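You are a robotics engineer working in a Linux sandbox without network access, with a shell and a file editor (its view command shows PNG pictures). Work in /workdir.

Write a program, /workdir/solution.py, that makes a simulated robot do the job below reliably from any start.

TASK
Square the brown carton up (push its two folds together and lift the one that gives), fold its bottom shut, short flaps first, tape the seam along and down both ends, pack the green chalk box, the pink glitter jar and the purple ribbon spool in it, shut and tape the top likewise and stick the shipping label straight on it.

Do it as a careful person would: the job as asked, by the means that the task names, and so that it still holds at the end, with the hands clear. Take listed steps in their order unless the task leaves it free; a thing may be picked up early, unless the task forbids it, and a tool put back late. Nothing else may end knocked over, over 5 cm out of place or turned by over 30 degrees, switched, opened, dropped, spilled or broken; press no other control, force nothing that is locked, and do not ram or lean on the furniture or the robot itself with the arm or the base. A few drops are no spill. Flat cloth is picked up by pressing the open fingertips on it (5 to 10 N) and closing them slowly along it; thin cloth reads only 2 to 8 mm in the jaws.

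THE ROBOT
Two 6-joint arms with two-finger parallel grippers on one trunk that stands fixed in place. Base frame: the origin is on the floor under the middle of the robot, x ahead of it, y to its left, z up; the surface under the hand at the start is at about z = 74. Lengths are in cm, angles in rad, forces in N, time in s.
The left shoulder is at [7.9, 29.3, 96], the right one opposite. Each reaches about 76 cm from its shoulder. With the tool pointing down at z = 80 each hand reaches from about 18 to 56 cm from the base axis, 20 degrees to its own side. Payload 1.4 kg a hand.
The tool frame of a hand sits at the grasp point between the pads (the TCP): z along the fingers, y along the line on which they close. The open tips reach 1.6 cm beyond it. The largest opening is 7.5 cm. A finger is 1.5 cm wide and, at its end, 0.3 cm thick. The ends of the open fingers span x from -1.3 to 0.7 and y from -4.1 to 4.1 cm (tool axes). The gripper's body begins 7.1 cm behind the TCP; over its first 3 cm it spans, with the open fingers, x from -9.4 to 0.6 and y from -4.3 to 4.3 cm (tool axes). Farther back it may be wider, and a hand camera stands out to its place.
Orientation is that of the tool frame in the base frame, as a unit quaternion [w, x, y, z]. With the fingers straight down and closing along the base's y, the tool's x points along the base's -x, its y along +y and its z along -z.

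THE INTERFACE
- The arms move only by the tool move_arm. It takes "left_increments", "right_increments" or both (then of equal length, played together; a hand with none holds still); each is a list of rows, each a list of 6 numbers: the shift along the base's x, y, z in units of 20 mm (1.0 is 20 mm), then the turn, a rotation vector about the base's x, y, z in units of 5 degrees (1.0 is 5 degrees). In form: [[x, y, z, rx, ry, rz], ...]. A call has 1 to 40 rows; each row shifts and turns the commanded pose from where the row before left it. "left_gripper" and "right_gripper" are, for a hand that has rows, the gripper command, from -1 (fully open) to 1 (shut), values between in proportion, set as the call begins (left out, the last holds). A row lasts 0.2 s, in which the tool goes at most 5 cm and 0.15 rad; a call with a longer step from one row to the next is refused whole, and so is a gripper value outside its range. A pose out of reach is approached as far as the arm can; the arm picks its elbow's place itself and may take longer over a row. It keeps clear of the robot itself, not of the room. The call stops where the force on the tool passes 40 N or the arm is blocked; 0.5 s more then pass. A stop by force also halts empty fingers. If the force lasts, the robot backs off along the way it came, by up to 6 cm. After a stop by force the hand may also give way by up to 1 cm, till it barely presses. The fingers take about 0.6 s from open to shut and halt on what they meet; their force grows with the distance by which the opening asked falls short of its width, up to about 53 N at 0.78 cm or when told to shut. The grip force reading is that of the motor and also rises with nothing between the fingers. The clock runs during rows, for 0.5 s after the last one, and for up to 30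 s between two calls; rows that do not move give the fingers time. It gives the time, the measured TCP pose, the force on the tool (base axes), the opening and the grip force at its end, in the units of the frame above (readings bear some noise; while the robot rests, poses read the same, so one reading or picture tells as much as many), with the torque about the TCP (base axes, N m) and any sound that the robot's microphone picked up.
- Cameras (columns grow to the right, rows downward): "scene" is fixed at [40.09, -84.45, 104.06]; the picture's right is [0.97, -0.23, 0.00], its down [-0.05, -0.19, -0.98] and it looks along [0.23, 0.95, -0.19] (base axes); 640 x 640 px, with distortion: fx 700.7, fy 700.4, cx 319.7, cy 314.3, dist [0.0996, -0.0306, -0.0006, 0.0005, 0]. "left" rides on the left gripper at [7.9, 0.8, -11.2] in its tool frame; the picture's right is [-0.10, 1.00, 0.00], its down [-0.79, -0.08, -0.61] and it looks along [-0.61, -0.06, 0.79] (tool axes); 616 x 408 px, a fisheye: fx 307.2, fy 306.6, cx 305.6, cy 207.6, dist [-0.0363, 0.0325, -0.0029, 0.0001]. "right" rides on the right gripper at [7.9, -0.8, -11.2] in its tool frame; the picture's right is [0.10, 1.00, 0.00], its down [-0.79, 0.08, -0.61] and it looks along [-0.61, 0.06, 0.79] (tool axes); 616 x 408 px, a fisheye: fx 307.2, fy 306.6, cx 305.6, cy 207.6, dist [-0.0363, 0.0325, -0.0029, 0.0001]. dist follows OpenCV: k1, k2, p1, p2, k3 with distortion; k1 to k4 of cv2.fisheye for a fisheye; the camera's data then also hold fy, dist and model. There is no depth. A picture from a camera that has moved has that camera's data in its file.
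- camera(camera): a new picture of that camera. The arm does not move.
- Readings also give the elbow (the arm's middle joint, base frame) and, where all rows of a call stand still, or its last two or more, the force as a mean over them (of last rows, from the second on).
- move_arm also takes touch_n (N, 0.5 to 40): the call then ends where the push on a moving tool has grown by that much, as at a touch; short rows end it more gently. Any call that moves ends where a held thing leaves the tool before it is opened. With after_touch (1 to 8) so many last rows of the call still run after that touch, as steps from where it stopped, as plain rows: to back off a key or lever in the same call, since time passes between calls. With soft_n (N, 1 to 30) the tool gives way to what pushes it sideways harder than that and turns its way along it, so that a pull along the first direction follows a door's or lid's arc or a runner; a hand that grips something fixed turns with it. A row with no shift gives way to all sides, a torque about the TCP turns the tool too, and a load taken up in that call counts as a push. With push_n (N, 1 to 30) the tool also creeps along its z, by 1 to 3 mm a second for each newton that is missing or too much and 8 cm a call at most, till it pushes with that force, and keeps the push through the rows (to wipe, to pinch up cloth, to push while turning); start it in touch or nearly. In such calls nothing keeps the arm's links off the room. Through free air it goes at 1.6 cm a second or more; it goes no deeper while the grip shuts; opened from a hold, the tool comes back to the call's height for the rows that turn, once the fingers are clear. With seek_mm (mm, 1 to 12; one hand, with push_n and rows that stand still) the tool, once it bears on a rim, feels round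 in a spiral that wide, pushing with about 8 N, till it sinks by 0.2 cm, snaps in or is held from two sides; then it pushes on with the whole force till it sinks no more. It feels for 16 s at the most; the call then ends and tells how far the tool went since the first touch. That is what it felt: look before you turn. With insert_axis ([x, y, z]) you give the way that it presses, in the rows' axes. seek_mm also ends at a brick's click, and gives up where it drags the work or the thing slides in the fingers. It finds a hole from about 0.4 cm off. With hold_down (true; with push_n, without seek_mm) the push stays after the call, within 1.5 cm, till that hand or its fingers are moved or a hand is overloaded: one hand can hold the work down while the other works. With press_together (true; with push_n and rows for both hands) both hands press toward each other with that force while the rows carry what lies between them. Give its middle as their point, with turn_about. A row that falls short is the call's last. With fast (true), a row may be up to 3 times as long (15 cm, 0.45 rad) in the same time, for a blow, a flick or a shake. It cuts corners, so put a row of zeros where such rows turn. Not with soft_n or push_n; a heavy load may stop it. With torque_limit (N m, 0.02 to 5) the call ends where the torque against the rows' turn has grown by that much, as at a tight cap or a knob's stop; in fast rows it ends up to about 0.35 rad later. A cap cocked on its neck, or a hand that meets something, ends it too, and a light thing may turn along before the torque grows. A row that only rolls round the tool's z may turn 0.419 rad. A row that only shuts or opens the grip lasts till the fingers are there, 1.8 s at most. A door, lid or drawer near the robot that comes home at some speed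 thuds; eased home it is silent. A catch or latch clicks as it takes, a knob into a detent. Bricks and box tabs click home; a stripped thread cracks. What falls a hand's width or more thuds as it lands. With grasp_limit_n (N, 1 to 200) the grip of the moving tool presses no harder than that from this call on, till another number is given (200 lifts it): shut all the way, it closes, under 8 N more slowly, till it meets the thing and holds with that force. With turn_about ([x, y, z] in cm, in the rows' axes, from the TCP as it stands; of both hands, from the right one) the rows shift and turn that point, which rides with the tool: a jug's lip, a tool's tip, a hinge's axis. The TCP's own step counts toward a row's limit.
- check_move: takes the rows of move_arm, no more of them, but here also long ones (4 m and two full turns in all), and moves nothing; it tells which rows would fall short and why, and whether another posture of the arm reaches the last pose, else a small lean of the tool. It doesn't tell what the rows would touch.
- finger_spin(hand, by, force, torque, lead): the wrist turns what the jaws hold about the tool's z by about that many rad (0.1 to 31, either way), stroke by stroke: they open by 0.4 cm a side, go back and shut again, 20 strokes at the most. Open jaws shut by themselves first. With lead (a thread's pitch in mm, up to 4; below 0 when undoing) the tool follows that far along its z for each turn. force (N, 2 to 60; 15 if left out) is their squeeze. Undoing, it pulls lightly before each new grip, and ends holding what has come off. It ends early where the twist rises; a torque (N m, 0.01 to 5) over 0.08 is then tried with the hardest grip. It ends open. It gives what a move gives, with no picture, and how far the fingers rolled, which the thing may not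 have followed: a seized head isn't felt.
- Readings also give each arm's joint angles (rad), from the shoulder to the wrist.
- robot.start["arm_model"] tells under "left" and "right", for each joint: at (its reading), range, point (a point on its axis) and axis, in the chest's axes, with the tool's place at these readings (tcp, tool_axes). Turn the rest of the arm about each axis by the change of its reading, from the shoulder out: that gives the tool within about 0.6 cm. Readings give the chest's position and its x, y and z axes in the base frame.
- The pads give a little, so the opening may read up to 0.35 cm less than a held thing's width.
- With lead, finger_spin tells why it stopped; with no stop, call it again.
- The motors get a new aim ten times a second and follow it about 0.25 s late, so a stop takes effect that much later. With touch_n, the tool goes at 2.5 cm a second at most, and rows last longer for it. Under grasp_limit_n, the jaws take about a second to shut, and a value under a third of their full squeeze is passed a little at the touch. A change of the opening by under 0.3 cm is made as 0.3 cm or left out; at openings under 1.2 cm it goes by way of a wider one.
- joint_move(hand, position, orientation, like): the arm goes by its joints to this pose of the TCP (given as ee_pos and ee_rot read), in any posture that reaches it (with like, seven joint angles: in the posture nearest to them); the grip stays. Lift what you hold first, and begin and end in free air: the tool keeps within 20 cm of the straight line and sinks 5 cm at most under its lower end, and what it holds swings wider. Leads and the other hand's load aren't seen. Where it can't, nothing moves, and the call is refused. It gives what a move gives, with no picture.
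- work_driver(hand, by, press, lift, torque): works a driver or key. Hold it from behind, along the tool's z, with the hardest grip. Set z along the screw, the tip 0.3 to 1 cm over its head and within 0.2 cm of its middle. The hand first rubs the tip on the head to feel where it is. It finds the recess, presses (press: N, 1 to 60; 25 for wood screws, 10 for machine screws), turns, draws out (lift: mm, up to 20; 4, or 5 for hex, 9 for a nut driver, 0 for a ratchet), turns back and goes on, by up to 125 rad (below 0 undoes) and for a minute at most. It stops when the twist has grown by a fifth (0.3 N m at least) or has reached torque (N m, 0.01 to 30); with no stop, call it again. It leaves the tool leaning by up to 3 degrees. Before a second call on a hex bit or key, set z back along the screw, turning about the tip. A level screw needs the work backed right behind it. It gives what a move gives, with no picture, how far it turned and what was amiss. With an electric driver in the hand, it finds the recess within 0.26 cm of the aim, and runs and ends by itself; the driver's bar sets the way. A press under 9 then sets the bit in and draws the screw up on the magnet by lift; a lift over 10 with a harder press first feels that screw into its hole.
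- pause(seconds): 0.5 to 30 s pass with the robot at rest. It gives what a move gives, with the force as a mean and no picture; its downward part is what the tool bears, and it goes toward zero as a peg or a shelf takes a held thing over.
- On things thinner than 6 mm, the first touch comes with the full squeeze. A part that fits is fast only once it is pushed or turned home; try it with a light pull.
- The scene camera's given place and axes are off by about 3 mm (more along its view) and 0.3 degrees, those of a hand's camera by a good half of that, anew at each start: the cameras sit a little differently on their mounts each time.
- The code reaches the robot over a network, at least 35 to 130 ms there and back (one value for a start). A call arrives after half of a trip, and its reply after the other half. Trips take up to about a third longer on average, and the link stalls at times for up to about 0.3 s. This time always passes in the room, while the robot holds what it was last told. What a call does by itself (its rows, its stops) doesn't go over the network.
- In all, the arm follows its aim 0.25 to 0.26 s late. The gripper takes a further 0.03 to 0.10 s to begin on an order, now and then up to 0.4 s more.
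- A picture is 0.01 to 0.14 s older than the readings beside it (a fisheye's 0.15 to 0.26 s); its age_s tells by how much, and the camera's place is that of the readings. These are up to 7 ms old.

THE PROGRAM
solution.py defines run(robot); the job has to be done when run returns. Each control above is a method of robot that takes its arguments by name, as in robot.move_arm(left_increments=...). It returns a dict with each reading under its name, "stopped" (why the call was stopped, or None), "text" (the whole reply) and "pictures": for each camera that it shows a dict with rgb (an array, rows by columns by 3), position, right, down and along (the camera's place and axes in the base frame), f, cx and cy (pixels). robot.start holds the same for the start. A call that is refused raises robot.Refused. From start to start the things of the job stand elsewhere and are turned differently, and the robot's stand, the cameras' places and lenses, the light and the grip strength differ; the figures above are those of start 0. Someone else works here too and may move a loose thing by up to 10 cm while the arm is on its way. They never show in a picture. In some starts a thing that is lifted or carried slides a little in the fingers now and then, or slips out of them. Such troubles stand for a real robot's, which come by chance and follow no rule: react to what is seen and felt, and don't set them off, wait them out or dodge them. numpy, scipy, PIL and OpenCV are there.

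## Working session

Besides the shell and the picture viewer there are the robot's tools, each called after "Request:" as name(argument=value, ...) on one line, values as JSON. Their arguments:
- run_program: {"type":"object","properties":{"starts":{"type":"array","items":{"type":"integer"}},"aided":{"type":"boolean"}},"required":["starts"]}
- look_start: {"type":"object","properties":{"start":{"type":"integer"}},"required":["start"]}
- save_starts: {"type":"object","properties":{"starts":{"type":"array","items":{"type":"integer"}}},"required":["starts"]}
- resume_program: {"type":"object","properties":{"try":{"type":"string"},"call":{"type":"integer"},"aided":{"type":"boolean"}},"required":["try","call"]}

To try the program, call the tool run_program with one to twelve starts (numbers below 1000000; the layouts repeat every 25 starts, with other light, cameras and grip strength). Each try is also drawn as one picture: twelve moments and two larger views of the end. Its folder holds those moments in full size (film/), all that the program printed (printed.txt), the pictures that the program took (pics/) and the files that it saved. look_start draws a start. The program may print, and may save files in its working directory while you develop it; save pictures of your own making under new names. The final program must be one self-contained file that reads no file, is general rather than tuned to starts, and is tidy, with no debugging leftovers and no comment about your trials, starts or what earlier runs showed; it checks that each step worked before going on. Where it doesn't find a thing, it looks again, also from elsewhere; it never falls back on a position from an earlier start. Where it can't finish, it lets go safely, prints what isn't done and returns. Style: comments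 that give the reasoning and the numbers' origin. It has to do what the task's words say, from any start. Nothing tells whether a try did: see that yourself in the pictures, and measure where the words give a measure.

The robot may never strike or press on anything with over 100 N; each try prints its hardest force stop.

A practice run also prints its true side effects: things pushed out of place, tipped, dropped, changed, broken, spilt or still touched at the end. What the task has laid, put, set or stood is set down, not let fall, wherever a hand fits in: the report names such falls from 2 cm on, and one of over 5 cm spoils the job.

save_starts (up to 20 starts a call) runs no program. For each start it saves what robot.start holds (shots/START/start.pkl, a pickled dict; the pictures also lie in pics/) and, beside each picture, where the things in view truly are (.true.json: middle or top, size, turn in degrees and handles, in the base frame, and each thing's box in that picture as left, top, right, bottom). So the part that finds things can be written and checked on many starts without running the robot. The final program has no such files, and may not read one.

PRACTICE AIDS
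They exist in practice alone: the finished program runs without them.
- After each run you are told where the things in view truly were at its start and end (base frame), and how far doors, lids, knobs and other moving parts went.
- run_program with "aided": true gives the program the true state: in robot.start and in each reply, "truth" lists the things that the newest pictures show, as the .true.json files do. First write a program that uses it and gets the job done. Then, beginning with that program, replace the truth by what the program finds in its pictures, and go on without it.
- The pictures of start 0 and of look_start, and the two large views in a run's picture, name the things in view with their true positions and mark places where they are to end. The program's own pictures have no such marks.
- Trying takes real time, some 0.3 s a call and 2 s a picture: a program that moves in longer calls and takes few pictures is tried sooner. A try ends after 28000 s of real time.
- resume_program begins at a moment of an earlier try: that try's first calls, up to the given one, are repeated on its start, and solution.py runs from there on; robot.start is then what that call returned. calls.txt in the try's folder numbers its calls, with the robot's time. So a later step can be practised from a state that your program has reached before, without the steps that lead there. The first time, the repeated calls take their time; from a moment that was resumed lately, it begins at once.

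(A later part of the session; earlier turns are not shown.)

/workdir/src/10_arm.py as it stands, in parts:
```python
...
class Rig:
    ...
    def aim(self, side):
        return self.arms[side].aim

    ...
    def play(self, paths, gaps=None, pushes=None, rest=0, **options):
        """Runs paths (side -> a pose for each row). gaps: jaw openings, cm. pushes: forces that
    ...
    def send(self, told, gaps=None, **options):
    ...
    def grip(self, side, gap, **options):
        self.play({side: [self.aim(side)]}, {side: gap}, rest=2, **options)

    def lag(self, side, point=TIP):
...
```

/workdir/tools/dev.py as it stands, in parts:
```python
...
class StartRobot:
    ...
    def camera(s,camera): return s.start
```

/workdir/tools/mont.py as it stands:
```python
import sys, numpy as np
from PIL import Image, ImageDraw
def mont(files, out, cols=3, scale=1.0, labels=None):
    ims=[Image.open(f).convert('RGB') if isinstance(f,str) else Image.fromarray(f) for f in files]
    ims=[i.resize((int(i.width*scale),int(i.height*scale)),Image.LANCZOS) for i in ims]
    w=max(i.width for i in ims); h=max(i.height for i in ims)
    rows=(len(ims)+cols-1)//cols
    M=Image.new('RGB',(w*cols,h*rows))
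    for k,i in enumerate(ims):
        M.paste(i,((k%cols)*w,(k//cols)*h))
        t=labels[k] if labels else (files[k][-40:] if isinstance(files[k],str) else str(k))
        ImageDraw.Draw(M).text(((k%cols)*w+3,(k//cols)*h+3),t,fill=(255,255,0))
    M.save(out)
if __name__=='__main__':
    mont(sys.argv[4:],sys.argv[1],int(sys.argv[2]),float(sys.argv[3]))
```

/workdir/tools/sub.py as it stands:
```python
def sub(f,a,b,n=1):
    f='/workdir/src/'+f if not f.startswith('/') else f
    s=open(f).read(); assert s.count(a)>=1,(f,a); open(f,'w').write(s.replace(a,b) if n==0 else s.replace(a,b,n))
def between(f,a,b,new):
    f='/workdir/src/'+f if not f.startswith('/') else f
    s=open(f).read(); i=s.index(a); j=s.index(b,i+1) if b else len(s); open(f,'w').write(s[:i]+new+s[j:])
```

```bash
cd /workdir; cat src/35_carton.py src/15_room.py
```

```text
# ---------------------------------------------------------------- the squared carton
# Its place is a frame on the table under its middle: x along the seams and toward the left
# arm, y toward the robot. Its working end faces up, or, while it lies, the robot.

HALF = vec(10.35, 7.33, 5.28)  # half of the shut carton's outer size
FLAP = 7.0
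CREASE = 5.1  # from the middle to the long flaps' creases; the short ones' are 0.4 nearer
OPEN_HALF = CREASE + FLAP


class Carton:
    def __init__(self, place):
        self.place, self.lying, self.shear = place, True, 0.0
        self.flaps = np.zeros(4)  # at the working end: left, right, near, far; 0 is open, 90 shut
        self.taped, self.sealed = False, False  # whether that end is taped, and whether the other is
        self.was = None  # the carton as it was before a move that has not been checked yet

    def expect(self, **state):
        """Notes what the move that now begins should make of it."""
        self.was = copy(self)
        vars(self).update(state)

    def middle(self):
        return self.place + Z * (HALF[1] * cosd(self.shear) if self.lying else HALF[2] if self.sealed else OPEN_HALF)

    def lid(self):
        """The frame level with the creases of the upper long flaps."""
        return self.middle() + CREASE * Z

    def top(self):
        """The frame on the upper face of the shut flaps."""
        return self.middle() + HALF[2] * Z

    def parts(self):
        body = self.middle() @ Pose(R=rot(X, -90 * self.lying))
        along, across, sheets = 10.3 * X, 7.3 * vec(sind(self.shear), cosd(self.shear), 0), []
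        for out, side, crease, angle in zip((along, -along, across, -across), (across, across, along, along),
                                            (4.7, 4.7, CREASE, CREASE), self.flaps):
            sheets.append([out + g * side + z * Z for g in (1, -1) for z in (CREASE, -CREASE)])
            for end, angle in ((1, angle), (-1, 90 * self.sealed)):
                flap = FLAP * (end * Z * cosd(angle) - unit(out) * sind(angle))
                sheets.append([out + g * (side - 0.65 * unit(side)) + end * crease * Z + t * flap for g in (1, -1) for t in (0, 1)])
        return [(body(sheet), "card") for sheet in sheets]

    def block(self):
        corners = self.place.inv()(np.vstack([sheet for sheet, _ in self.parts()]))
        return self.place @ Pose((corners.max(0) + corners.min(0)) / 2), np.ptp(corners, axis=0) / 2

    def fitted(self, views):
        """A copy with place, shear and flaps corrected to the outline in the views, and how well it fits."""
        def model(x, y, yaw, shear):
            seen.place, seen.shear = flat(x, y, yaw), shear
            return seen.parts()

        def with_flap(k, angle):
            seen.flaps[k] = angle
            # A flap that is seen against card only keeps the angle it is meant to have.
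            return sum(patch.evidence(seen.parts()) for patch in patches) - 3 * abs(angle - self.flaps[k])

        seen, patches = copy(self), patches_of(views, self.middle().p, 25)
        seen.flaps, seen.was = self.flaps.copy(), None
        numbers, _ = fit(patches, model, [(*numbers_of(self.place), self.shear)], vec(3, 3, 10, 8))
        if not self.lying:
            numbers[2] = 100 + wrap(numbers[2] - 100, 180)  # standing, it looks the same from both sides
        model(*numbers)
        for k in range(0 if self.taped else 4):
            seen.flaps[k] = max(range(-20, 101, 5), key=lambda angle: with_flap(k, angle))
        numbers, quality = fit(patches, model, [numbers], vec(0.7, 0.7, 3, 3))
        model(*numbers)
        return seen, quality


def see_carton(rig, carton):
    """Measures the carton from the fixed camera and from each free hand; returns the pictures.
    Its last move may have failed, so it is also tried as it was before."""
    rig.room["carton"] = carton.block()
    hands = [outlooks(rig, side, carton.middle().p, (37, 45), (35, 55), ["carton"]) for side in SIDES if not rig.arms[side].holds]
    views = []
    for _ in range(3):
        views = [view for hand in hands for view in islice(hand, 1)] + [rig.look("scene")] + views[:len(hands)]
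        seen, quality = max((guess.fitted(views) for guess in (carton, carton.was) if guess), key=lambda found: found[1])
        compare(rig, seen, quality, views)  # DEV
        if quality > 0.72:
            vars(carton).update(vars(seen))
            rig.room["carton"] = carton.block()
            return views
    raise Trouble("the carton does not look as it should")


def confirm(rig, carton):
    """With the hands about to touch it: makes sure that nobody has moved the carton meanwhile."""
    seen, patches = copy(carton), patches_of([rig.look("scene")], carton.middle().p, 25)

    def model(x, y, yaw):
        seen.place = flat(x, y, yaw)
        return seen.parts()

    if patches:
        numbers, quality = fit(patches, model, [numbers_of(carton.place)], vec(3, 3, 10))
        note("  confirm", numbers - numbers_of(carton.place), quality, agreement(patches, carton.parts()))  # DEV
        if quality > agreement(patches, carton.parts()) + 0.12:
            raise Trouble("the carton has been moved")


# ---------------------------------------------------------------- keeping clear
# Arms are clouds of balls (x, y, z, radius), measured on pictures of one hand taken by the
# other; everything else is a block: a pose and half sizes.

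PALM_BALLS = np.array([(x, y, -7.4, 1.9) for x in (-0.8, -4.3, -7.8) for y in (-2.9, 0, 2.9)]
                      + [(-4.4, 0, z, 3.1) for z in (-10.5, -13.5, -16.5)]
                      + [(-7.5, 0, -10, 2.0), (1, 0, -12.5, 1), (3.5, 0, -12.5, 1), (6, 0, -12.5, 1), (8.7, 0, -12.2, 2.0)])
FINGER_BALLS = np.array([(0.2, 0.1, 1.1, 0.5), (-0.8, 0.1, 1.1, 0.5), (-0.1, 0.3, -0.3, 0.85), (-1.5, 0.3, -0.3, 0.85),
                         (-0.4, 0.7, -2.2, 1.2), (-2.6, 0.7, -2.2, 1.2), (-0.6, 1.2, -5, 1.5), (-3, 1.2, -4.7, 1.5),
                         (-5.6, 1.2, -5.3, 1.5), (-8.1, 1.2, -6, 1.5)])
# The slab that carries both arms, with the margin that the robot keeps from it, their turrets and the table.
FIXED = {"stand": (Pose((2, 0, 86.5)), vec(12.7, 42, 3.5)), "table": (Pose((60, 0, TABLE - 20)), vec(40, 99, 20)),
         **{side + " turret": (Pose((7, 30 * g, 95)), vec(7, 7, 7)) for side, g in SIDES.items()}}


def hand_balls(gap):
    finger = FINGER_BALLS + (0, gap / 2, 0, 0)
    return np.vstack([finger, finger * (1, -1, 1, 1), PALM_BALLS])


def placed(pose, balls):
    return np.column_stack([pose(balls[:, :3]), balls[:, 3]])


def arm_balls(side, q, hand):
    """The hand's balls (tool frame), placed, then 4 of the wrist, 6 of the forearm and 4 of the upper
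    arm. These are fitted to where check_move says that the arms would meet."""
    pose, (_, shoulder, elbow, wrist, hub, _), directions = chain(side, q)
    motor, end = hub + 6 * SIDES[side] * directions[4], wrist + 2 * unit(np.cross(wrist - elbow, directions[2]))
    links = np.vstack([motor, np.linspace(hub, wrist, 3), np.linspace(end, elbow, 7)[1:], np.linspace(elbow, shoulder, 6)[1:-1]])
    return np.vstack([placed(pose, hand), np.column_stack([links, [3.7, 3.8, 4.4, 5.2] + [3.8] * 10])])


def to_block(balls, pose, half):
    beyond = np.abs((balls[:, :3] - pose.p) @ pose.R) - half
    return (np.linalg.norm(np.maximum(beyond, 0), axis=1) + np.minimum(beyond.max(1), 0) - balls[:, 3]).min()


def to_balls(a, b):
    return (cdist(a[:, :3], b[:, :3]) - a[:, 3:] - b[:, 3]).min()


def from_trunk(balls):
    return min(to_block(balls, *block) for name, block in FIXED.items() if name != "table")


def clearances(rig, side, gap=None, ignore=()):
    """A function of the joint angles: the distances from that arm to the other and to each block."""
    def balls(side, gap):
        return np.vstack([hand_balls(max(rig.gap(side), gap or 0)), rig.arms[side].held])

    other = OTHER[side]
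    hand, there = balls(side, gap), arm_balls(other, inverse(other, rig.aim(other))[0], balls(other, 0))
    blocks = [block for name, block in {**FIXED, **rig.room}.items() if name not in ignore]
    if "other arm" in ignore:
        there = there[-1:]

    def distances(q):
        here = arm_balls(side, q, hand)
        # The wrist stays well ahead of the turret's axis and of the robot: else the posture flips.
        wrist = here[len(hand) + 1:len(hand) + 4, :2] - (6, 30 * SIDES[side])
        ahead = min((wrist @ (np.cos(q[0]), -SIDES[side] * np.sin(q[0]))).min() - 9, wrist[0, 0])
        arms = min(to_balls(here, there), to_balls(here[:len(hand)], here[-4:])) - 1
        return np.array([ahead, arms] + [to_block(here[:-4], *block) for block in blocks])

    return distances


def route(distances, first, last, raised, berth):
    """Joint angles to pass on a free way: straight, else over the top by way of the raised
    postures (one list for each end), else where two random trees meet."""
    # An end that is nearer to something than berth sets its own bound.
    least = np.minimum(berth, np.minimum(distances(first), distances(last)) - 0.2)

    def free(a, b):
        parts = np.linspace(0, 1, int(np.abs(b - a).max() / 0.05) + 2)[1:]
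        return all((distances(a + (b - a) * t) >= least).all() for t in np.r_[parts[::-4], parts])

    trees = [[[end]] + [[end, q] for q in ups if free(end, q)] for end, ups in zip((first, last), raised)]
    ways = sorted((a + b[::-1] for a in trees[0] for b in trees[1]), key=lambda way: np.abs(np.diff(way, axis=0)).sum())
    for way in ways:
        if all(free(a, b) for a, b in zip(way, way[1:])):
            return way[1:]
    random = np.random.default_rng(0)
    for k in range(2000):
        mine, others = trees[k % 2], trees[1 - k % 2]
        branch = mine[random.integers(len(mine))]
        q = branch[-1] + random.normal(0, (0.15, 0.2, 0.2, 0.25, 0.25, 0.25)) + 0.15 * (others[0][0] - branch[-1])
        q = np.clip(q, LOW + 0.12, HIGH - 0.12)
        if q[2] < FORE_BEND + 0.3 or not free(branch[-1], q):
            continue
        mine.append(branch + [q])
        near = min(others, key=lambda b: np.abs(b[-1] - q).max())
        if free(q, near[-1]):
            way = (mine[-1] + near[::-1])[::1 if k % 2 == 0 else -1]
            kept, i = [], 0
            while i < len(way) - 1:
                i = next(j for j in range(len(way) - 1, i, -1) if j == i + 1 or free(way[i], way[j]))
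                kept.append(way[i])
            return kept
    raise Trouble("found no free way for an arm")


def eased(rig, side, pose):
    """pose, leaning toward the shoulder as far as the wrist needs: high up it cannot point down."""
    across = np.cross(pose.p - (6, 30 * SIDES[side], 0), Z)
    leans = (pose.turned(rot(across, angle), pose.p) for angle in range(0, 60, 2))
    return next((lean for lean in leans if rig.margin(side, lean) > 0.08), pose)


def ease(rig, side, poses, gap=7.5, ignore=()):
    """How comfortably an arm takes all these poses: the least of its distance from things (cm)
    and its joints' margin (tenths of a rad)."""
    least = 10 * min(rig.margin(side, pose) for pose in poses)
    if least > 0:
        distances = clearances(rig, side, gap, ignore)
        least = min(least, *(distances(inverse(side, pose)[0]).min() for pose in poses))
    return least


def rise(rig, side, by, **options):
    rig.go(side, *[eased(rig, side, rig.aim(side) + h * Z) for h in np.linspace(0, by, int(by / 3) + 2)[1:]], **options)


def travel(rig, side, pose, gap=None, rest=0, speed=3.2):
    """Takes one hand to pose through free air."""
    def raised(pose):
        q = inverse(side, pose)[0]
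        ups = [inverse(side, pose + rise * Z) for rise in (4, 8, 14, 20)]
        return [up for up, margin in ups if margin > 0.1] + [q - (0, tilt, 0, 0, 0, 0) for tilt in (0.25, 0.5)]

    here = rig.aim(side)
    rig.arms[side].trim = np.zeros(6)  # it held for the last posture only
    # 2 cm covers the lag of the soft arms. If the robot finds that too near to itself, a wider way is taken.
    for berth in (2.0, 4.0, 6.0):
        path = [here]
        for q in route(clearances(rig, side, gap), inverse(side, here)[0], inverse(side, pose)[0], (raised(here), raised(pose)), berth):
            path += rig.swing(side, forward(side, q), speed=speed, start=path[-1])
        try:
            rig.play({side: path[1:]}, {side: gap}, rest=rest)
            return rig.catch_up(side)
        except Halted as why:
            if "would meet" not in str(why):
                raise
            reached = np.argmin([np.abs(inverse(side, step)[0] - rig.arms[side].read).max() for step in path])
            rig.play({side: path[:max(1, reached)][::-1]})
    raise Trouble("an arm would meet the robot")


def back_off(rig):
    """Ends all pushing and takes the hands out of touch; what they carry stays held."""
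    def try_step(side, pose):
        with suppress(Halted):
            if rig.margin(side, pose) > 0.03:
                rig.go(side, pose, speed=1)

    for arm in rig.arms.values():
        arm.aim, arm.push, arm.trim = arm.where(), NO_PUSH, np.zeros(6)
    with suppress(Halted):
        rig.play({side: [rig.aim(side)] * 2 for side in SIDES})
    for side, arm in rig.arms.items():
        if not arm.holds and clearances(rig, side)(arm.read)[2:].min() < 1.5:
            with suppress(Halted):
                rig.grip(side, rig.gap(side) + 3, grasp_limit_n=200)
            try_step(side, arm.aim + -3 * arm.aim.R[:, 2])
    for _, side in product(range(7), SIDES):
        if clearances(rig, side)(rig.arms[side].read)[1:].min() < 1.5:
            # Straight up, unless another way leads farther off the robot itself.
            from_robot = clearances(rig, side, ignore=("table", *rig.room))
            steps = [(eased(rig, side, rig.aim(side) + 3 * unit(way)), unit(way)[2]) for way in product((-1, 0, 1), (-1, 0, 1), (0, 1)) if any(way)]
            try_step(side, max(steps, key=lambda step: min(3, from_robot(inverse(side, step[0])[0])[1:].min()) + step[1])[0])
```

```bash
cd /workdir; ls runs/093_start121/ | head -40; ls runs/093_start121/pics | sed -n 60,90p | tr '\n' ' '; cat tools/dev.py | head -60; for d in runs/093_*; do echo "$d: $(grep -E '^  #[0-9]+ (55|75) behind' $d/log.txt | awk '{printf "%s:%s/%s(w%s) ", $2,$4,$5,$20}')"; done
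```

```text
calls.txt
ckpt_1.pkl
ckpt_2.pkl
ckpt_3.pkl
ckpt_4.pkl
film
film.png
log.txt
pics
printed.txt
see_178.pkl
see_193.pkl
see_213.pkl
see_228.pkl
see_260.pkl
see_281.pkl
see_302.pkl
solution.py
survey.pkl
111_right.png 113_right.json 113_right.png 115_right.json 115_right.png 122_right.json 122_right.png 125_right.json 125_right.png 127_right.json 127_right.png 130_right.json 130_right.png 134_right.json 134_right.png 147_right.json 147_right.png 149_right.json 149_right.png 152_left.json 152_left.png 154_right.json 154_right.png 155_scene.json 155_scene.png 159_scene.json 159_scene.png 168_left.json 168_left.png 170_right.json 170_right.png import os,sys,glob,pickle,json
sys.path.insert(0,'/workdir/tools')
_c=os.getcwd(); os.chdir('/tmp')
for _f in sorted(glob.glob('/workdir/src/[0-9]*.py'))+['/workdir/src/dev.py']: exec(compile(open(_f).read(),_f,'exec'))
os.chdir(_c); _log=sys.stdout
import camlib as cl
from mont import mont
def ortho(v, frame, xr, yr, z=0, s=30, step=2):
    xs = np.arange(xr[0], xr[1], 1 / s); ys = np.arange(yr[1], yr[0], -1 / s); gx, gy = np.meshgrid(xs, ys)
    px = v.project(frame(np.column_stack([gx.ravel(), gy.ravel(), np.full(gx.size, z)]))).astype(np.float32).reshape(*gx.shape, 2)
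    im = cv2.remap(np.ascontiguousarray(v.rgb), px[..., 0], px[..., 1], cv2.INTER_CUBIC)
    if step:
        for x in range(int(np.ceil(xr[0] / step)) * step, int(xr[1]) + 1, step):
            c = int((x - xr[0]) * s); cv2.putText(im, str(x), (c + 2, 12), 0, 0.4, (255, 255, 0))
            for y in range(int(np.ceil(yr[0] / step)) * step, int(yr[1]) + 1, step):
                r = int((yr[1] - y) * s); cv2.circle(im, (c, r), 1, (0, 255, 0), -1); cv2.putText(im, str(y), (2, r), 0, 0.4, (255, 255, 0))
    return im
def save(im, name='a'): cv2.imwrite(f'/workdir/view/{name}.png', np.ascontiguousarray(im[..., ::-1]))
def gamma(im, g=0.6): return (255 * (im / 255.0) ** g).astype(np.uint8)
def overlay(patch, parts, size=300):
    k=size/patch.size; im=cv2.resize(cv2.remap(np.ascontiguousarray(patch.view.rgb),patch.source,None,cv2.INTER_CUBIC),(size,size),interpolation=cv2.INTER_CUBIC); im=gamma(im,0.8)
    hid=cv2.resize(cv2.remap(patch.view.hidden,patch.source,None,cv2.INTER_NEAREST),(size,size)); im[hid>0,2]=np.minimum(255,im[hid>0,2].astype(int)+60)
    for pts,c in parts:
        l=(pts-patch.pose.p)@patch.pose.R; px=(l[:,:2]/np.maximum(l[:,2:],2)*patch.focal+patch.size/2+0.5)*k-0.5
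        cv2.polylines(im,[cv2.convexHull((16*px).astype(np.int32))],True,(0,255,255) if c else (255,255,0),1,cv2.LINE_AA,4)
    return im
def grid(ims,cols):
    ims=list(ims)+[ims[0]*0]*(-len(ims)%cols); return np.vstack([np.hstack(ims[i:i+cols]) for i in range(0,len(ims),cols)])
def tint_im(patch,c,size=300):
    t=cv2.resize(patch.tint(c),(size,size)); return np.dstack([(127+127*t).astype(np.uint8)]*3)
class StartRobot:
    def __init__(s,k): s.start=pickle.load(open(f'/workdir/shots/{k}/start.pkl','rb'))
    def camera(s,camera): return s.start
runs/093_start112: 55:0.4/0.6(w85.7) 75:0.2/-0.4(w88.9) 55:0.1/0.1(w88.8) 75:0.2/-0.1(w88.8) 
runs/093_start114: 55:0.8/-0.7(w91.5) 75:2.0/0.7(w93.6) 75:2.0/0.7(w93.6) 75:2.1/0.7(w93.6) 55:0.5/0.5(w90.5) 75:2.0/1.4(w93.6) 75:2.1/1.4(w93.6) 75:2.1/1.0(w93.6) 55:0.6/-0.2(w83.4) 75:0.9/0.5(w85.3) 
runs/093_start115: 55:0.2/0.0(w85.9) 75:0.3/-0.2(w86.7) 
runs/093_start117: 55:0.5/-0.4(w90.3) 75:0.5/-0.1(w92.6) 55:0.6/-0.3(w88.3) 75:0.6/0.1(w88.3) 
runs/093_start118: 55:0.2/-0.3(w86.3) 75:0.3/-0.2(w86.9) 
runs/093_start119: 
runs/093_start120: 55:1.0/0.4(w92.6) 75:2.3/1.2(w94.1) 75:2.4/1.2(w94.1) 75:2.4/1.1(w94.1) 55:0.7/0.7(w91.3) 75:2.2/-0.2(w96.8) 75:2.2/-0.3(w96.8) 75:2.2/-0.3(w96.9) 55:0.9/0.4(w84.5) 75:2.3/-0.6(w97.2) 75:2.4/-0.6(w97.3) 75:2.4/-0.6(w97.3) 55:0.6/-0.1(w89.8) 75:2.1/-0.4(w97.6) 75:2.2/-0.4(w97.6) 75:2.2/-0.4(w97.6) 
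runs/093_start121: 55:0.0/-0.0(w86.0) 75:0.3/-0.1(w86.8) 55:-0.3/-0.5(w87.7) 75:-0.2/-0.3(w88.3) 
runs/093_start122: 55:0.3/-0.6(w88.7) 75:0.5/-0.7(w91.0) 55:0.2/0.3(w88.4) 75:0.6/-0.2(w88.4) 
runs/093_start123: 55:0.1/-0.6(w85.4) 75:0.5/-0.1(w86.6) 
runs/093_start124: 
```

```bash
cd /workdir; cat src/20_view.py src/22_fit.py
```

```text
# ---------------------------------------------------------------- pictures

# Colours as (log R/G, log B/G) against the grey table, which takes out the light and the
# camera's cast, and the angle (degrees) by which a pixel's hue may differ. Read off pictures.
TINTS = {"card": (0.21, -0.31, 12), "floor": (0.11, -0.38, 25), "orange": (0.42, -0.8, 12), "blue": (-0.47, 0.42, 20),
         "green": (-0.6, -0.27, 20), "purple": (0.25, 0.48, 20), "pink": (0.14, 0.05, 28), "slate": (-0.08, 0.12, 35)}


class View:
    """A picture and its camera: projection both ways, and where each colour is."""

    def __init__(self, picture, arm=None, reading=None):
        self.rgb = np.asarray(picture["rgb"])[..., :3]
        self.focal = vec(picture["f"], picture.get("fy", picture["f"]))
        self.centre = vec(picture["cx"], picture["cy"])
        self.dist = np.array(picture.get("dist", np.zeros(5)), float)
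        self.fisheye = picture.get("model") == "fisheye"
        self.pose = Pose(picture["position"], np.column_stack([picture[k] for k in ("right", "down", "along")]))
        self.arm = arm
        if arm is not None:
            self.mount = reading.inv() @ self.pose
            self.q, self.flex = arm.read, arm.flex(arm.read, arm.push)
            self.pose = self.placed(arm.error)
        self.hidden = np.zeros(self.rgb.shape[:2], np.uint8)
        self.tints = {}

    def placed(self, error):
        return self.arm.true_pose(self.q, self.flex, error) @ self.mount

    def project(self, points, pose=None):
        pose = pose or self.pose
        local, k = (np.atleast_2d(points) - pose.p) @ pose.R, self.dist
        if self.fisheye:
            r = np.hypot(local[:, 0], local[:, 1]) + 1e-9
            t = np.minimum(np.arctan2(r, local[:, 2]), 1.6)
            xy = local[:, :2] * (t * np.polyval([k[3], k[2], k[1], k[0], 1], t * t) / r)[:, None]
        else:
            xy = np.clip(local[:, :2] / np.maximum(local[:, 2:], 1e-3), -1.2, 1.2)
            a, b = xy.T
            r2 = a * a + b * b
            xy = xy * np.polyval([k[4], k[1], k[0], 1], r2)[:, None] + np.column_stack(
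                [2 * k[2] * a * b + k[3] * (r2 + 2 * a * a), k[2] * (r2 + 2 * b * b) + 2 * k[3] * a * b])
        return xy * self.focal + self.centre

    def sample(self, channel, points):
        """A channel's values where points appear; nil outside the picture."""
        return map_coordinates(channel, self.project(points).T[::-1], order=1)

    def hide(self, groups):
        """Marks what the arms cover. groups: lists of balls, each list a convex piece."""
        for balls in groups:
            rays = balls[:, :3] - self.pose.p
            far = np.linalg.norm(rays, axis=1)
            seen = (rays @ self.pose.R[:, 2] > 0.3 * far) & (far > balls[:, 3] + 1)
            if seen.any():
                radii = self.focal[0] * np.tan(np.arcsin(balls[seen, 3] / far[seen]).clip(0, 0.8))
                rims = self.project(balls[seen, :3])[:, None] + radii[:, None, None] * circle(1, 0, 12)[:, :2]
                cv2.fillConvexPoly(self.hidden, cv2.convexHull(rims.reshape(-1, 2).astype(np.int32)), 1)

    def balance(self, last):
        """Measures colours against the table's, or against last where too little of it is in view."""
        rgb = gaussian_filter(self.rgb.astype(np.float32), (0.7, 0.7, 0)) + 3
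        spots = table_grid(vec(35, -60), vec(65, 25), 1.0).reshape(-1, 3)
        seen = np.column_stack([self.sample(rgb[..., k] * (1 - self.hidden), spots) for k in range(3)])
        seen = seen[(seen.min(1) > 60) & (seen.max(1) < (1.35 if last is None else 1.12) * (seen / (1 if last is None else last / last[1])).min(1))]
        self.grey = last
        if len(seen) > 300 or last is None:
            self.grey = np.median(seen[seen[:, 1] > 0.7 * np.percentile(seen[:, 1], 80)], 0) if len(seen) else np.full(3, 140.0)
        rgb /= self.grey
        self.light, self.chroma = rgb[..., 1], np.log(rgb[..., ::2] / rgb[..., 1:2])

    def tint(self, name):
        """For each pixel: 1 where it has that colour, -1 where it has another, 0 where one cannot tell."""
        if name not in self.tints:
            strength = np.linalg.norm(self.chroma, axis=2)
            if name == "white":  # 1.5 times as bright as the table and more; the closing fills in print
                score = 6 * (cv2.morphologyEx(self.light, cv2.MORPH_CLOSE, np.ones((5, 5))) - 1.25 - strength)
            elif name == "table":
                score = np.minimum(25 * (0.09 - strength), 6 * np.minimum(self.light - 0.45, 1.3 - self.light))
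            else:
                *colour, spread = TINTS[name]
                along, across = (self.chroma @ np.array([colour, (-colour[1], colour[0])]).T / np.dot(colour, colour)).transpose(2, 0, 1)
                off = np.degrees(np.abs(np.arctan2(across, along)))
                score = np.minimum(4 * along - (3 if name == "orange" else 2), 3 * (1 - off / spread))
                if name == "slate":
                    score = np.minimum(score, 8 * (0.7 - self.light))
            black = (self.light < 0.5) & (strength < 0.09) | (self.light < 0.1)  # grippers, print, the lens's rim
            self.tints[name] = np.where(black | (self.hidden > 0), 0, np.clip(score, -1, 1)).astype(np.float32)
        return self.tints[name]

    def edges(self, channel, points, outward, along, reach, least):
        """For points on a model's edges: the pixel within reach px where channel drops most
        on the way out, the edge's normal in the picture, and whether the drop is over least."""
        pixels = self.project(points)
        tangent = self.project(points + 0.1 * along) - pixels
        normal = tangent[:, ::-1] * (1, -1) / (np.linalg.norm(tangent, axis=1)[:, None] + 1e-9)
        normal *= np.sign(((self.project(points + 0.1 * outward) - pixels) * normal).sum(1))[:, None]
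        t = np.arange(-reach - 2, reach + 2.01, 0.5)
        track = pixels[:, None] + normal[:, None] * t[None, :, None]
        values = map_coordinates(channel, [track[..., 1], track[..., 0]], order=1, cval=np.nan)
        drop = np.nan_to_num(values[:, :-4] - values[:, 4:])
        i, rows = np.clip(drop.argmax(1), 1, drop.shape[1] - 2), np.arange(len(points))
        a, b, c = drop[rows, i - 1], drop[rows, i], drop[rows, i + 1]
        offset = t[i + 2] + 0.5 * np.clip((a - c) / (2 * (a - 2 * b + c) - 1e-9), -1, 1)
        return pixels + normal * offset[:, None], normal, b > least

    def brown(self):
        """Red less blue: high on card, about nil on the grey table and on the card's dark edges."""
        rgb = self.rgb.astype(np.float32)
        return gaussian_filter(rgb[..., 0] - rgb[..., 2], 0.7)


def sample_edges(segments, spacing=0.7):
    """(start, end, outward) segments as points with their outward and along directions."""
    points, outward, along = [], [], []
    for a, b, out in segments:
        a, b = np.asarray(a, float), np.asarray(b, float)
        for t in np.linspace(0, 1, int(np.linalg.norm(b - a) / spacing) + 2):
            points.append(a + t * (b - a))
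            outward.append(out)
            along.append(unit(b - a))
    return np.array(points), np.array(outward, float), np.array(along)


def table_grid(low, high, step, z=TABLE):
    """Points on a level, as an array by x and y."""
    x, y = np.meshgrid(np.arange(low[0], high[0], step), np.arange(low[1], high[1], step), indexing="ij")
    return np.stack([x, y, np.full_like(x, z)], axis=2)


def circle(radius, z, count=24):
    turn = np.linspace(0, 360, count, endpoint=False)
    return np.column_stack([radius * cosd(turn), radius * sind(turn), np.full(count, z)])


# ---------------------------------------------------------------- fitting models to pictures
# A model is a list of convex parts, (corner points, colour), the nearer ones last.

class Patch:
    """The part of a picture round a thing, redrawn as a pinhole camera aimed at it would see it,
    so that straight edges are straight."""

    def __init__(self, view, centre, radius):
        ray = centre - view.pose.p
        half = np.tan(np.arcsin(min(radius / np.linalg.norm(ray), 0.75)))
        self.view, self.pose = view, Pose(view.pose.p, axes(ray, x=view.pose.R[:, 0]))
        self.size = int(np.clip(2 * half * view.focal[0], 150, 330))
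        self.focal = self.size / 2 / half
        u, v = np.meshgrid(*[(np.arange(self.size) - self.size / 2) / self.focal] * 2)
        source = view.project(self.pose(np.column_stack([u.ravel(), v.ravel(), np.ones(u.size)])))
        self.source, self.tints = source.reshape(self.size, self.size, 2).astype(np.float32), {}

    def tint(self, name):
        if name not in self.tints:
            self.tints[name] = cv2.remap(self.view.tint(name), self.source, None, cv2.INTER_LINEAR)
        return self.tints[name]

    def masks(self, parts):
        """For each colour, the pixels in which the model shows it."""
        colours = list({colour for _, colour in parts})
        canvas = np.zeros((self.size, self.size), np.uint8)
        for points, colour in parts:
            local = (points - self.pose.p) @ self.pose.R
            pixels = local[:, :2] / np.maximum(local[:, 2:], 2) * self.focal + self.size / 2
            cv2.fillConvexPoly(canvas, cv2.convexHull((16 * pixels).astype(np.int32)), colours.index(colour) + 1, shift=4)
        return {colour: (canvas == k + 1).view(np.uint8) for k, colour in enumerate(colours) if colour}

    def evidence(self, parts):
        return sum(cv2.mean(self.tint(colour), mask)[0] * cv2.countNonZero(mask) for colour, mask in self.masks(parts).items())


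def agreement(patches, parts):
    """Of all pixels that have a colour in the model or in the pictures, the share that has it in both."""
    both = either = 0
    for patch in patches:
        masks = patch.masks(parts)
        near = cv2.dilate(sum(masks.values()), np.ones((patch.size // 10,) * 2, np.uint8)) > 0
        for colour, mask in masks.items():
            tint = patch.tint(colour)
            both += ((tint > 0) & (mask > 0)).sum()
            either += ((tint > 0) & near | (tint < 0) & (mask > 0)).sum()
    return both / (either + 100)


def fit(patches, model, guesses, steps):
    """The numbers for which model(*numbers) best covers its colours, and how well it then agrees.
    Every guess is improved a little, the best one to the end."""
    def improve(start, scale, tries):
        found = minimize(lambda u: -sum(patch.evidence(model(*u * steps)) for patch in patches), start, method="Nelder-Mead",
                         options={"initial_simplex": start + scale * np.vstack([0 * start, np.eye(len(start))]),
                                  "maxfev": tries * len(start), "xatol": 0.01, "fatol": np.inf})
        return found.fun, found.x

    best = min((improve(np.divide(guess, steps), 1, 15) for guess in guesses), key=lambda found: found[0])[1]
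    for scale in (-1, 0.3):
        best = improve(best, scale, 40)[1]
    return best * steps, agreement(patches, model(*best * steps))


def patches_of(views, centre, radius, count=4):
    """Patches from the nearest views that show centre and much of what is round it."""
    spots = centre + np.vstack([circle(0.2 * radius, 0, 8), circle(0.5 * radius, 0, 8)])
    shown = {view: view.sample(1.0 - view.hidden, spots).mean() for view in views}
    views = sorted((view for view in views if shown[view] > 0.4), key=lambda view: np.linalg.norm(view.pose.p - centre) / shown[view] ** 2)
    return [Patch(view, centre, radius) for view in views[:count]]


def colour_map(views, colour, grid):
    """The mean evidence of a colour on a grid of points, over the views that see each."""
    seen = np.array([view.sample(view.tint(colour), grid.reshape(-1, 3)) for view in views])
    return (seen.sum(0) / (np.abs(seen).sum(0) + 0.3)).reshape(grid.shape[:2])


def peaks(grid, score, apart, least):
    """The grid points, best first, that have the highest score within apart steps."""
    found = np.argwhere((score == maximum_filter(score, int(apart))) & (score > least))
    return [(grid[i, j], score[i, j]) for i, j in sorted(found, key=lambda peak: -score[tuple(peak)])]


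def blots(views, colour, z, size, area):
    """The three likeliest places where a blot of a colour and about that size lies on a level."""
    step = min(1.0, size / 12)
    grid = table_grid(*area, step, z)
    score = gaussian_filter(np.maximum(colour_map(views, colour, grid), 0), size / 3 / step, mode="constant")
    return [place for place, _ in peaks(grid, score, size / step, max(0.02, 0.3 * score.max()))[:3]]


def rims(views, radius, z, area):
    """The places where a level circle of that radius follows edges in the views, light on dark
    or dark on light, each with the share of the circle that does."""
    step = 0.12  # a pixel at the usual distance
    grid, reach = table_grid(*area, step, z), int(radius / step) + 3
    offsets = step * (np.arange(-reach, reach + 1)[:, None] + 1j * np.arange(-reach, reach + 1))
    ring = np.exp(-((np.abs(offsets) - radius) / step) ** 2)
    ring /= ring.sum()
    # Doubled angles make the sense of an edge immaterial.
    normals, total, weight = ring * np.exp(-2j * np.angle(offsets)), 0, 0.3
    for view in views:
        light, seen = (view.sample(channel, grid.reshape(-1, 3)).reshape(grid.shape[:2]) for channel in (view.light, 1.0 - view.hidden))
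        along_x, along_y = np.gradient(gaussian_filter(np.log(light + 0.05), 0.8))
        # A step of 3 % in brightness, about the grain's height, counts half.
        edges = (along_x + 1j * along_y) ** 2 / (along_x ** 2 + along_y ** 2 + 0.012 ** 2) * (minimum_filter(seen, 5) > 0.99)
        # Pictures taken from different postures agree to about 0.3 cm.
        score = fftconvolve(edges, normals, "same").real
        total = total + 0.2 * score + 0.8 * maximum_filter(score, 3 if len(views) < 3 else 7).clip(0)
        weight = weight + fftconvolve(seen, ring, "same")
    return peaks(grid, gaussian_filter(total / weight, 1.5), radius / step, 0.2)[:8]
```

```bash
cd /workdir; python3 - <<'E'
exec(open('/workdir/tools/sub.py').read())
sub('10_arm.py','''        self.play({side: [self.aim(side)]}, {side: gap}, rest=2, **options)
''','''        """A row that does not move the arm at all lasts till the jaws are there."""
        self.send({side: [self.arms[side].told] * 3}, {side: gap}, **options)
''')
E
cat > exp.py <<'E'
def experiment(robot):
    for c in ("scene","left","right"): robot.camera(camera=c)
E
./build.py exp.py; cat build.py; sed -n 60,100p tools/dev.py; grep -n "def dump_views" -A8 src/dev.py; grep -n "def compare" -A12 src/dev.py
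```

```text
#!/usr/bin/env python3
"""build.py [exp file] [run folder:checkpoint name]  -> solution.py (dev build)"""
import sys,glob,base64,pickle,os
os.chdir('/workdir')
exp=sys.argv[1] if len(sys.argv)>1 else 'exp.py'
s=''.join(open(f).read() for f in sorted(glob.glob('src/[0-9]*.py')))+open('src/dev.py').read()
ck='None'
if len(sys.argv)>2:
    run,name=sys.argv[2].split(':'); d=sorted(glob.glob(f'runs/{run}*'),key=len)[0]; raw=open(f'{d}/ckpt_{name}.pkl','rb').read()
    ck=repr(base64.b64encode(raw).decode()); print('resume',os.path.basename(d),'call',pickle.loads(raw)[0])
s+=f'CKPT={ck}\n'+open(exp).read()
compile(s,'solution.py','exec'); open('solution.py','w').write(s)
77:def dump_views(path, views, **more):
78-    pickle.dump(([{**{k: _plain(x) for k, x in v.__dict__.items() if k not in ('arm','tints','light','chroma')}, 'side': v.arm and v.arm.side} for v in views], _plain(more)), open(path, 'wb'))
79-def load_views(path, arms=None):
80-    L, more = pickle.load(open(path, 'rb')); out = []
81-    for d in L:
82-        v = object.__new__(View); v.__dict__.update(_rich(d)); v.arm = v.side and (arms[v.side] if arms else Arm(v.side)); v.tints = {}; g = v.grey; v.balance(g); out.append(v)
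83-    return out, _rich(more)
84-PIV={'front bottom flap':(0,-7.15,-5.1),'back bottom flap':(0,7.15,-5.1),'front top flap':(0,-7.15,5.1),'back top flap':(0,7.15,5.1),
85-     'right bottom flap':(-10.17,0,-4.7),'left bottom flap':(10.17,0,-4.7),'right top flap':(-10.17,0,4.7),'left top flap':(10.17,0,4.7)}
105:def compare(rig,carton,quality,views):
106-    b=true_box(rig); m=carton.middle()
107-    note(f'  #{rig.robot.n} SEE',f1(numbers_of(carton.place)),'LS'[not carton.lying],'sh %.0f'%carton.shear,f0(carton.flaps),'q %.2f'%quality,
108-         *(('| err',f1(m.inv()(b.p)),'%.0f'%wrap(heading(b.R[:,0])-heading(m.R[:,0]),180),flapstr(rig.robot.truth)) if rig.robot.truth else ()))
109-    dump_views(f'see_{rig.robot.n}.pkl',views,carton=carton,truth=rig.robot.truth)
110-NAMES={'chalk box':'green chalk box','glitter jar':'pink glitter jar','ribbon spool':'purple ribbon spool'}
111-def showitem(rig,name,side='left'):
112-    t=rig.robot.truth.get(NAMES[name])
113-    if t: note('   ',name,'in box',f1(true_box(rig).inv()(vec(*t['centre'])+OFFSET)+5.2*Z),'tilt',t.get('tilt'),'in hand',f1(rig.where(side).inv()(vec(*t['centre'])+OFFSET)))
114-def showerr(rig,name,now):
115-    t=rig.robot.truth.get({**NAMES,'gun':'blue tape gun'}[name])
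116-    if t and now is not None:
117-        c=now((-14.15,5.05,0)) if name=='gun' else now.p
```

Request:
resume_program(try="093_start120", call=226, aided=true)

```text
start 120: the program ran to its end; ended at 478 s after 3 calls; force stops 0; side effects: prize carton left bottom is still touched; prize carton right bottom is still touched; picture: runs/094_start120/film.png
truly, at the start (base frame, cm): green chalk box middle [47.4, 19.1, 75.2], turned -159.0 degrees; brown carton inside top [54.2, -4.0, 81.3], turned -176.0 degrees; pink glitter jar middle [49.8, 29.3, 75.8], turned -31.0 degrees; purple ribbon spool middle [34.7, 8.0, 75.4], turned 68.0 degrees; shipping label middle [58.8, 17.5, 81.5], turned -90.0 degrees; brown carton right wall middle [37.6, -9.6, 74.4], turned to 2.0 degrees (shut 90.0, open 0.0); brown carton back wall middle [40.6, -9.4, 75.1], turned to 178.0 degrees (shut 90.0, open 0.0); brown carton right top flap middle [38.2, -17.8, 74.4], turned to -0.0 degrees (shut 90.0, open 0.0); brown carton back top flap middle [41.2, -18.0, 75.1], turned to 0.0 degrees (shut 90.0, open 0.0); brown carton right bottom flap middle [37.0, -1.4, 74.4], turned to -0.0 degrees (shut 90.0, open 0.0); brown carton back bottom flap middle [40.0, -0.8, 75.1], turned to 0.0 degrees (shut 90.0, open 0.0); label feeder middle [62.1, 17.5, 77.7], turned -90.0 degrees; brown carton front bottom flap middle [53.9, 0.2, 74.2], turned to 0.0 degrees (shut 90.0, open 0.0); brown carton front top flap middle [55.2, -17.0, 74.2], turned to 0.0 degrees (shut 90.0, open 0.0); brown carton left wall middle [57.6, -8.2, 74.8], turned to 2.0 degrees (shut 90.0, open 0.0); brown carton left bottom flap middle [57.0, 0.0, 74.8], turned to 0.0 degrees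 (shut 90.0, open 0.0)
truly, at the end (base frame, cm): brown carton middle [42.3, -20.0, 86.1], turned -41.0 degrees; green chalk box middle [41.8, 24.5, 75.2], turned -100.0 degrees; brown carton inside top [47.0, -14.5, 90.6], turned -41.0 degrees; purple ribbon spool middle [33.8, 31.4, 75.4], turned 68.0 degrees; brown carton left bottom flap middle [40.4, -8.7, 93.8], turned to 32.0 degrees (shut 90.0, open 0.0); brown carton right bottom flap middle [51.6, -18.8, 92.0], turned to 71.3 degrees (shut 90.0, open 0.0); brown carton front bottom flap middle [42.1, -20.2, 94.8], turned to -5.2 degrees (shut 90.0, open 0.0); brown carton back bottom flap middle [51.1, -8.2, 94.8], turned to -4.9 degrees (shut 90.0, open 0.0); brown carton left wall middle [38.9, -7.6, 86.1], turned to 94.1 degrees (shut 90.0, open 0.0); brown carton right wall middle [54.4, -20.8, 86.1], turned to 94.1 degrees (shut 90.0, open 0.0); brown carton back wall middle [50.9, -8.4, 86.1], turned to 85.9 degrees (shut 90.0, open 0.0); brown carton right top flap middle [54.3, -20.8, 77.9], turned to -0.1 degrees (shut 90.0, open 0.0); brown carton front top flap middle [42.3, -20.0, 77.5], turned to -0.4 degrees (shut 90.0, open 0.0); brown carton left top flap middle [38.9, -7.6, 77.9], turned to 0.3 degrees (shut 90.0, open 0.0); brown carton back top flap middle [50.9, -8.4, 77.5], turned to 0.1 degrees (shut 90.0, open 0.0); leaflet middle [84.4, -17.0, 87.3], turned -90.0 degrees
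truly, parts that move: brown carton right wall turns from 90 (shut) to 0 (open) degrees: 2 at the start, 2 to 135 on the way, 94.1 at the end; brown carton back wall turns from 90 (shut) to 0 (open) degrees: 178 at the start, 45 to 178 on the way, 85.9 at the end; brown carton right top flap turns from 90 (shut) to 0 (open) degrees: -0 at the start, -0.1 to -0 on the way, -0.1 at the end; brown carton back top flap turns from 90 (shut) to 0 (open) degrees: 0 at the start, 0 to 0.9 on the way, 0.1 at the end; brown carton right bottom flap turns from 90 (shut) to 0 (open) degrees: -0 at the start, -0.1 to 71.3 on the way, 71.3 at the end; brown carton back bottom flap turns from 90 (shut) to 0 (open) degrees: 0 at the start, -14.6 to 0.6 on the way, -4.9 at the end; brown carton front bottom flap turns from 90 (shut) to 0 (open) degrees: 0 at the start, -5.2 to 0.1 on the way, -5.2 at the end; brown carton front top flap turns from 90 (shut) to 0 (open) degrees: 0 at the start, -0.4 to 4.4 on the way, -0.4 at the end
```

```bash
cd /workdir; ls runs/094_start120/pics; rm -f view/a.png; python3 - <<'E'
import cv2,numpy as np,glob
d='runs/094_start120/pics/'
s=cv2.imread(glob.glob(d+'*scene.png')[-1]); l=cv2.imread(sorted(glob.glob(d+'*left.png'))[-1]); r=cv2.imread(sorted(glob.glob(d+'*right.png'))[-1])
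g=lambda im:(255*(im/255.)**0.7).astype(np.uint8)
s=cv2.resize(s[130:450,100:420],(816,816),interpolation=cv2.INTER_CUBIC)
cv2.imwrite('view/a.png',g(np.hstack([s,np.vstack([l,r])])))
E
```

```text
262_scene.json
262_scene.png
263_left.json
263_left.png
264_right.json
264_right.png
```

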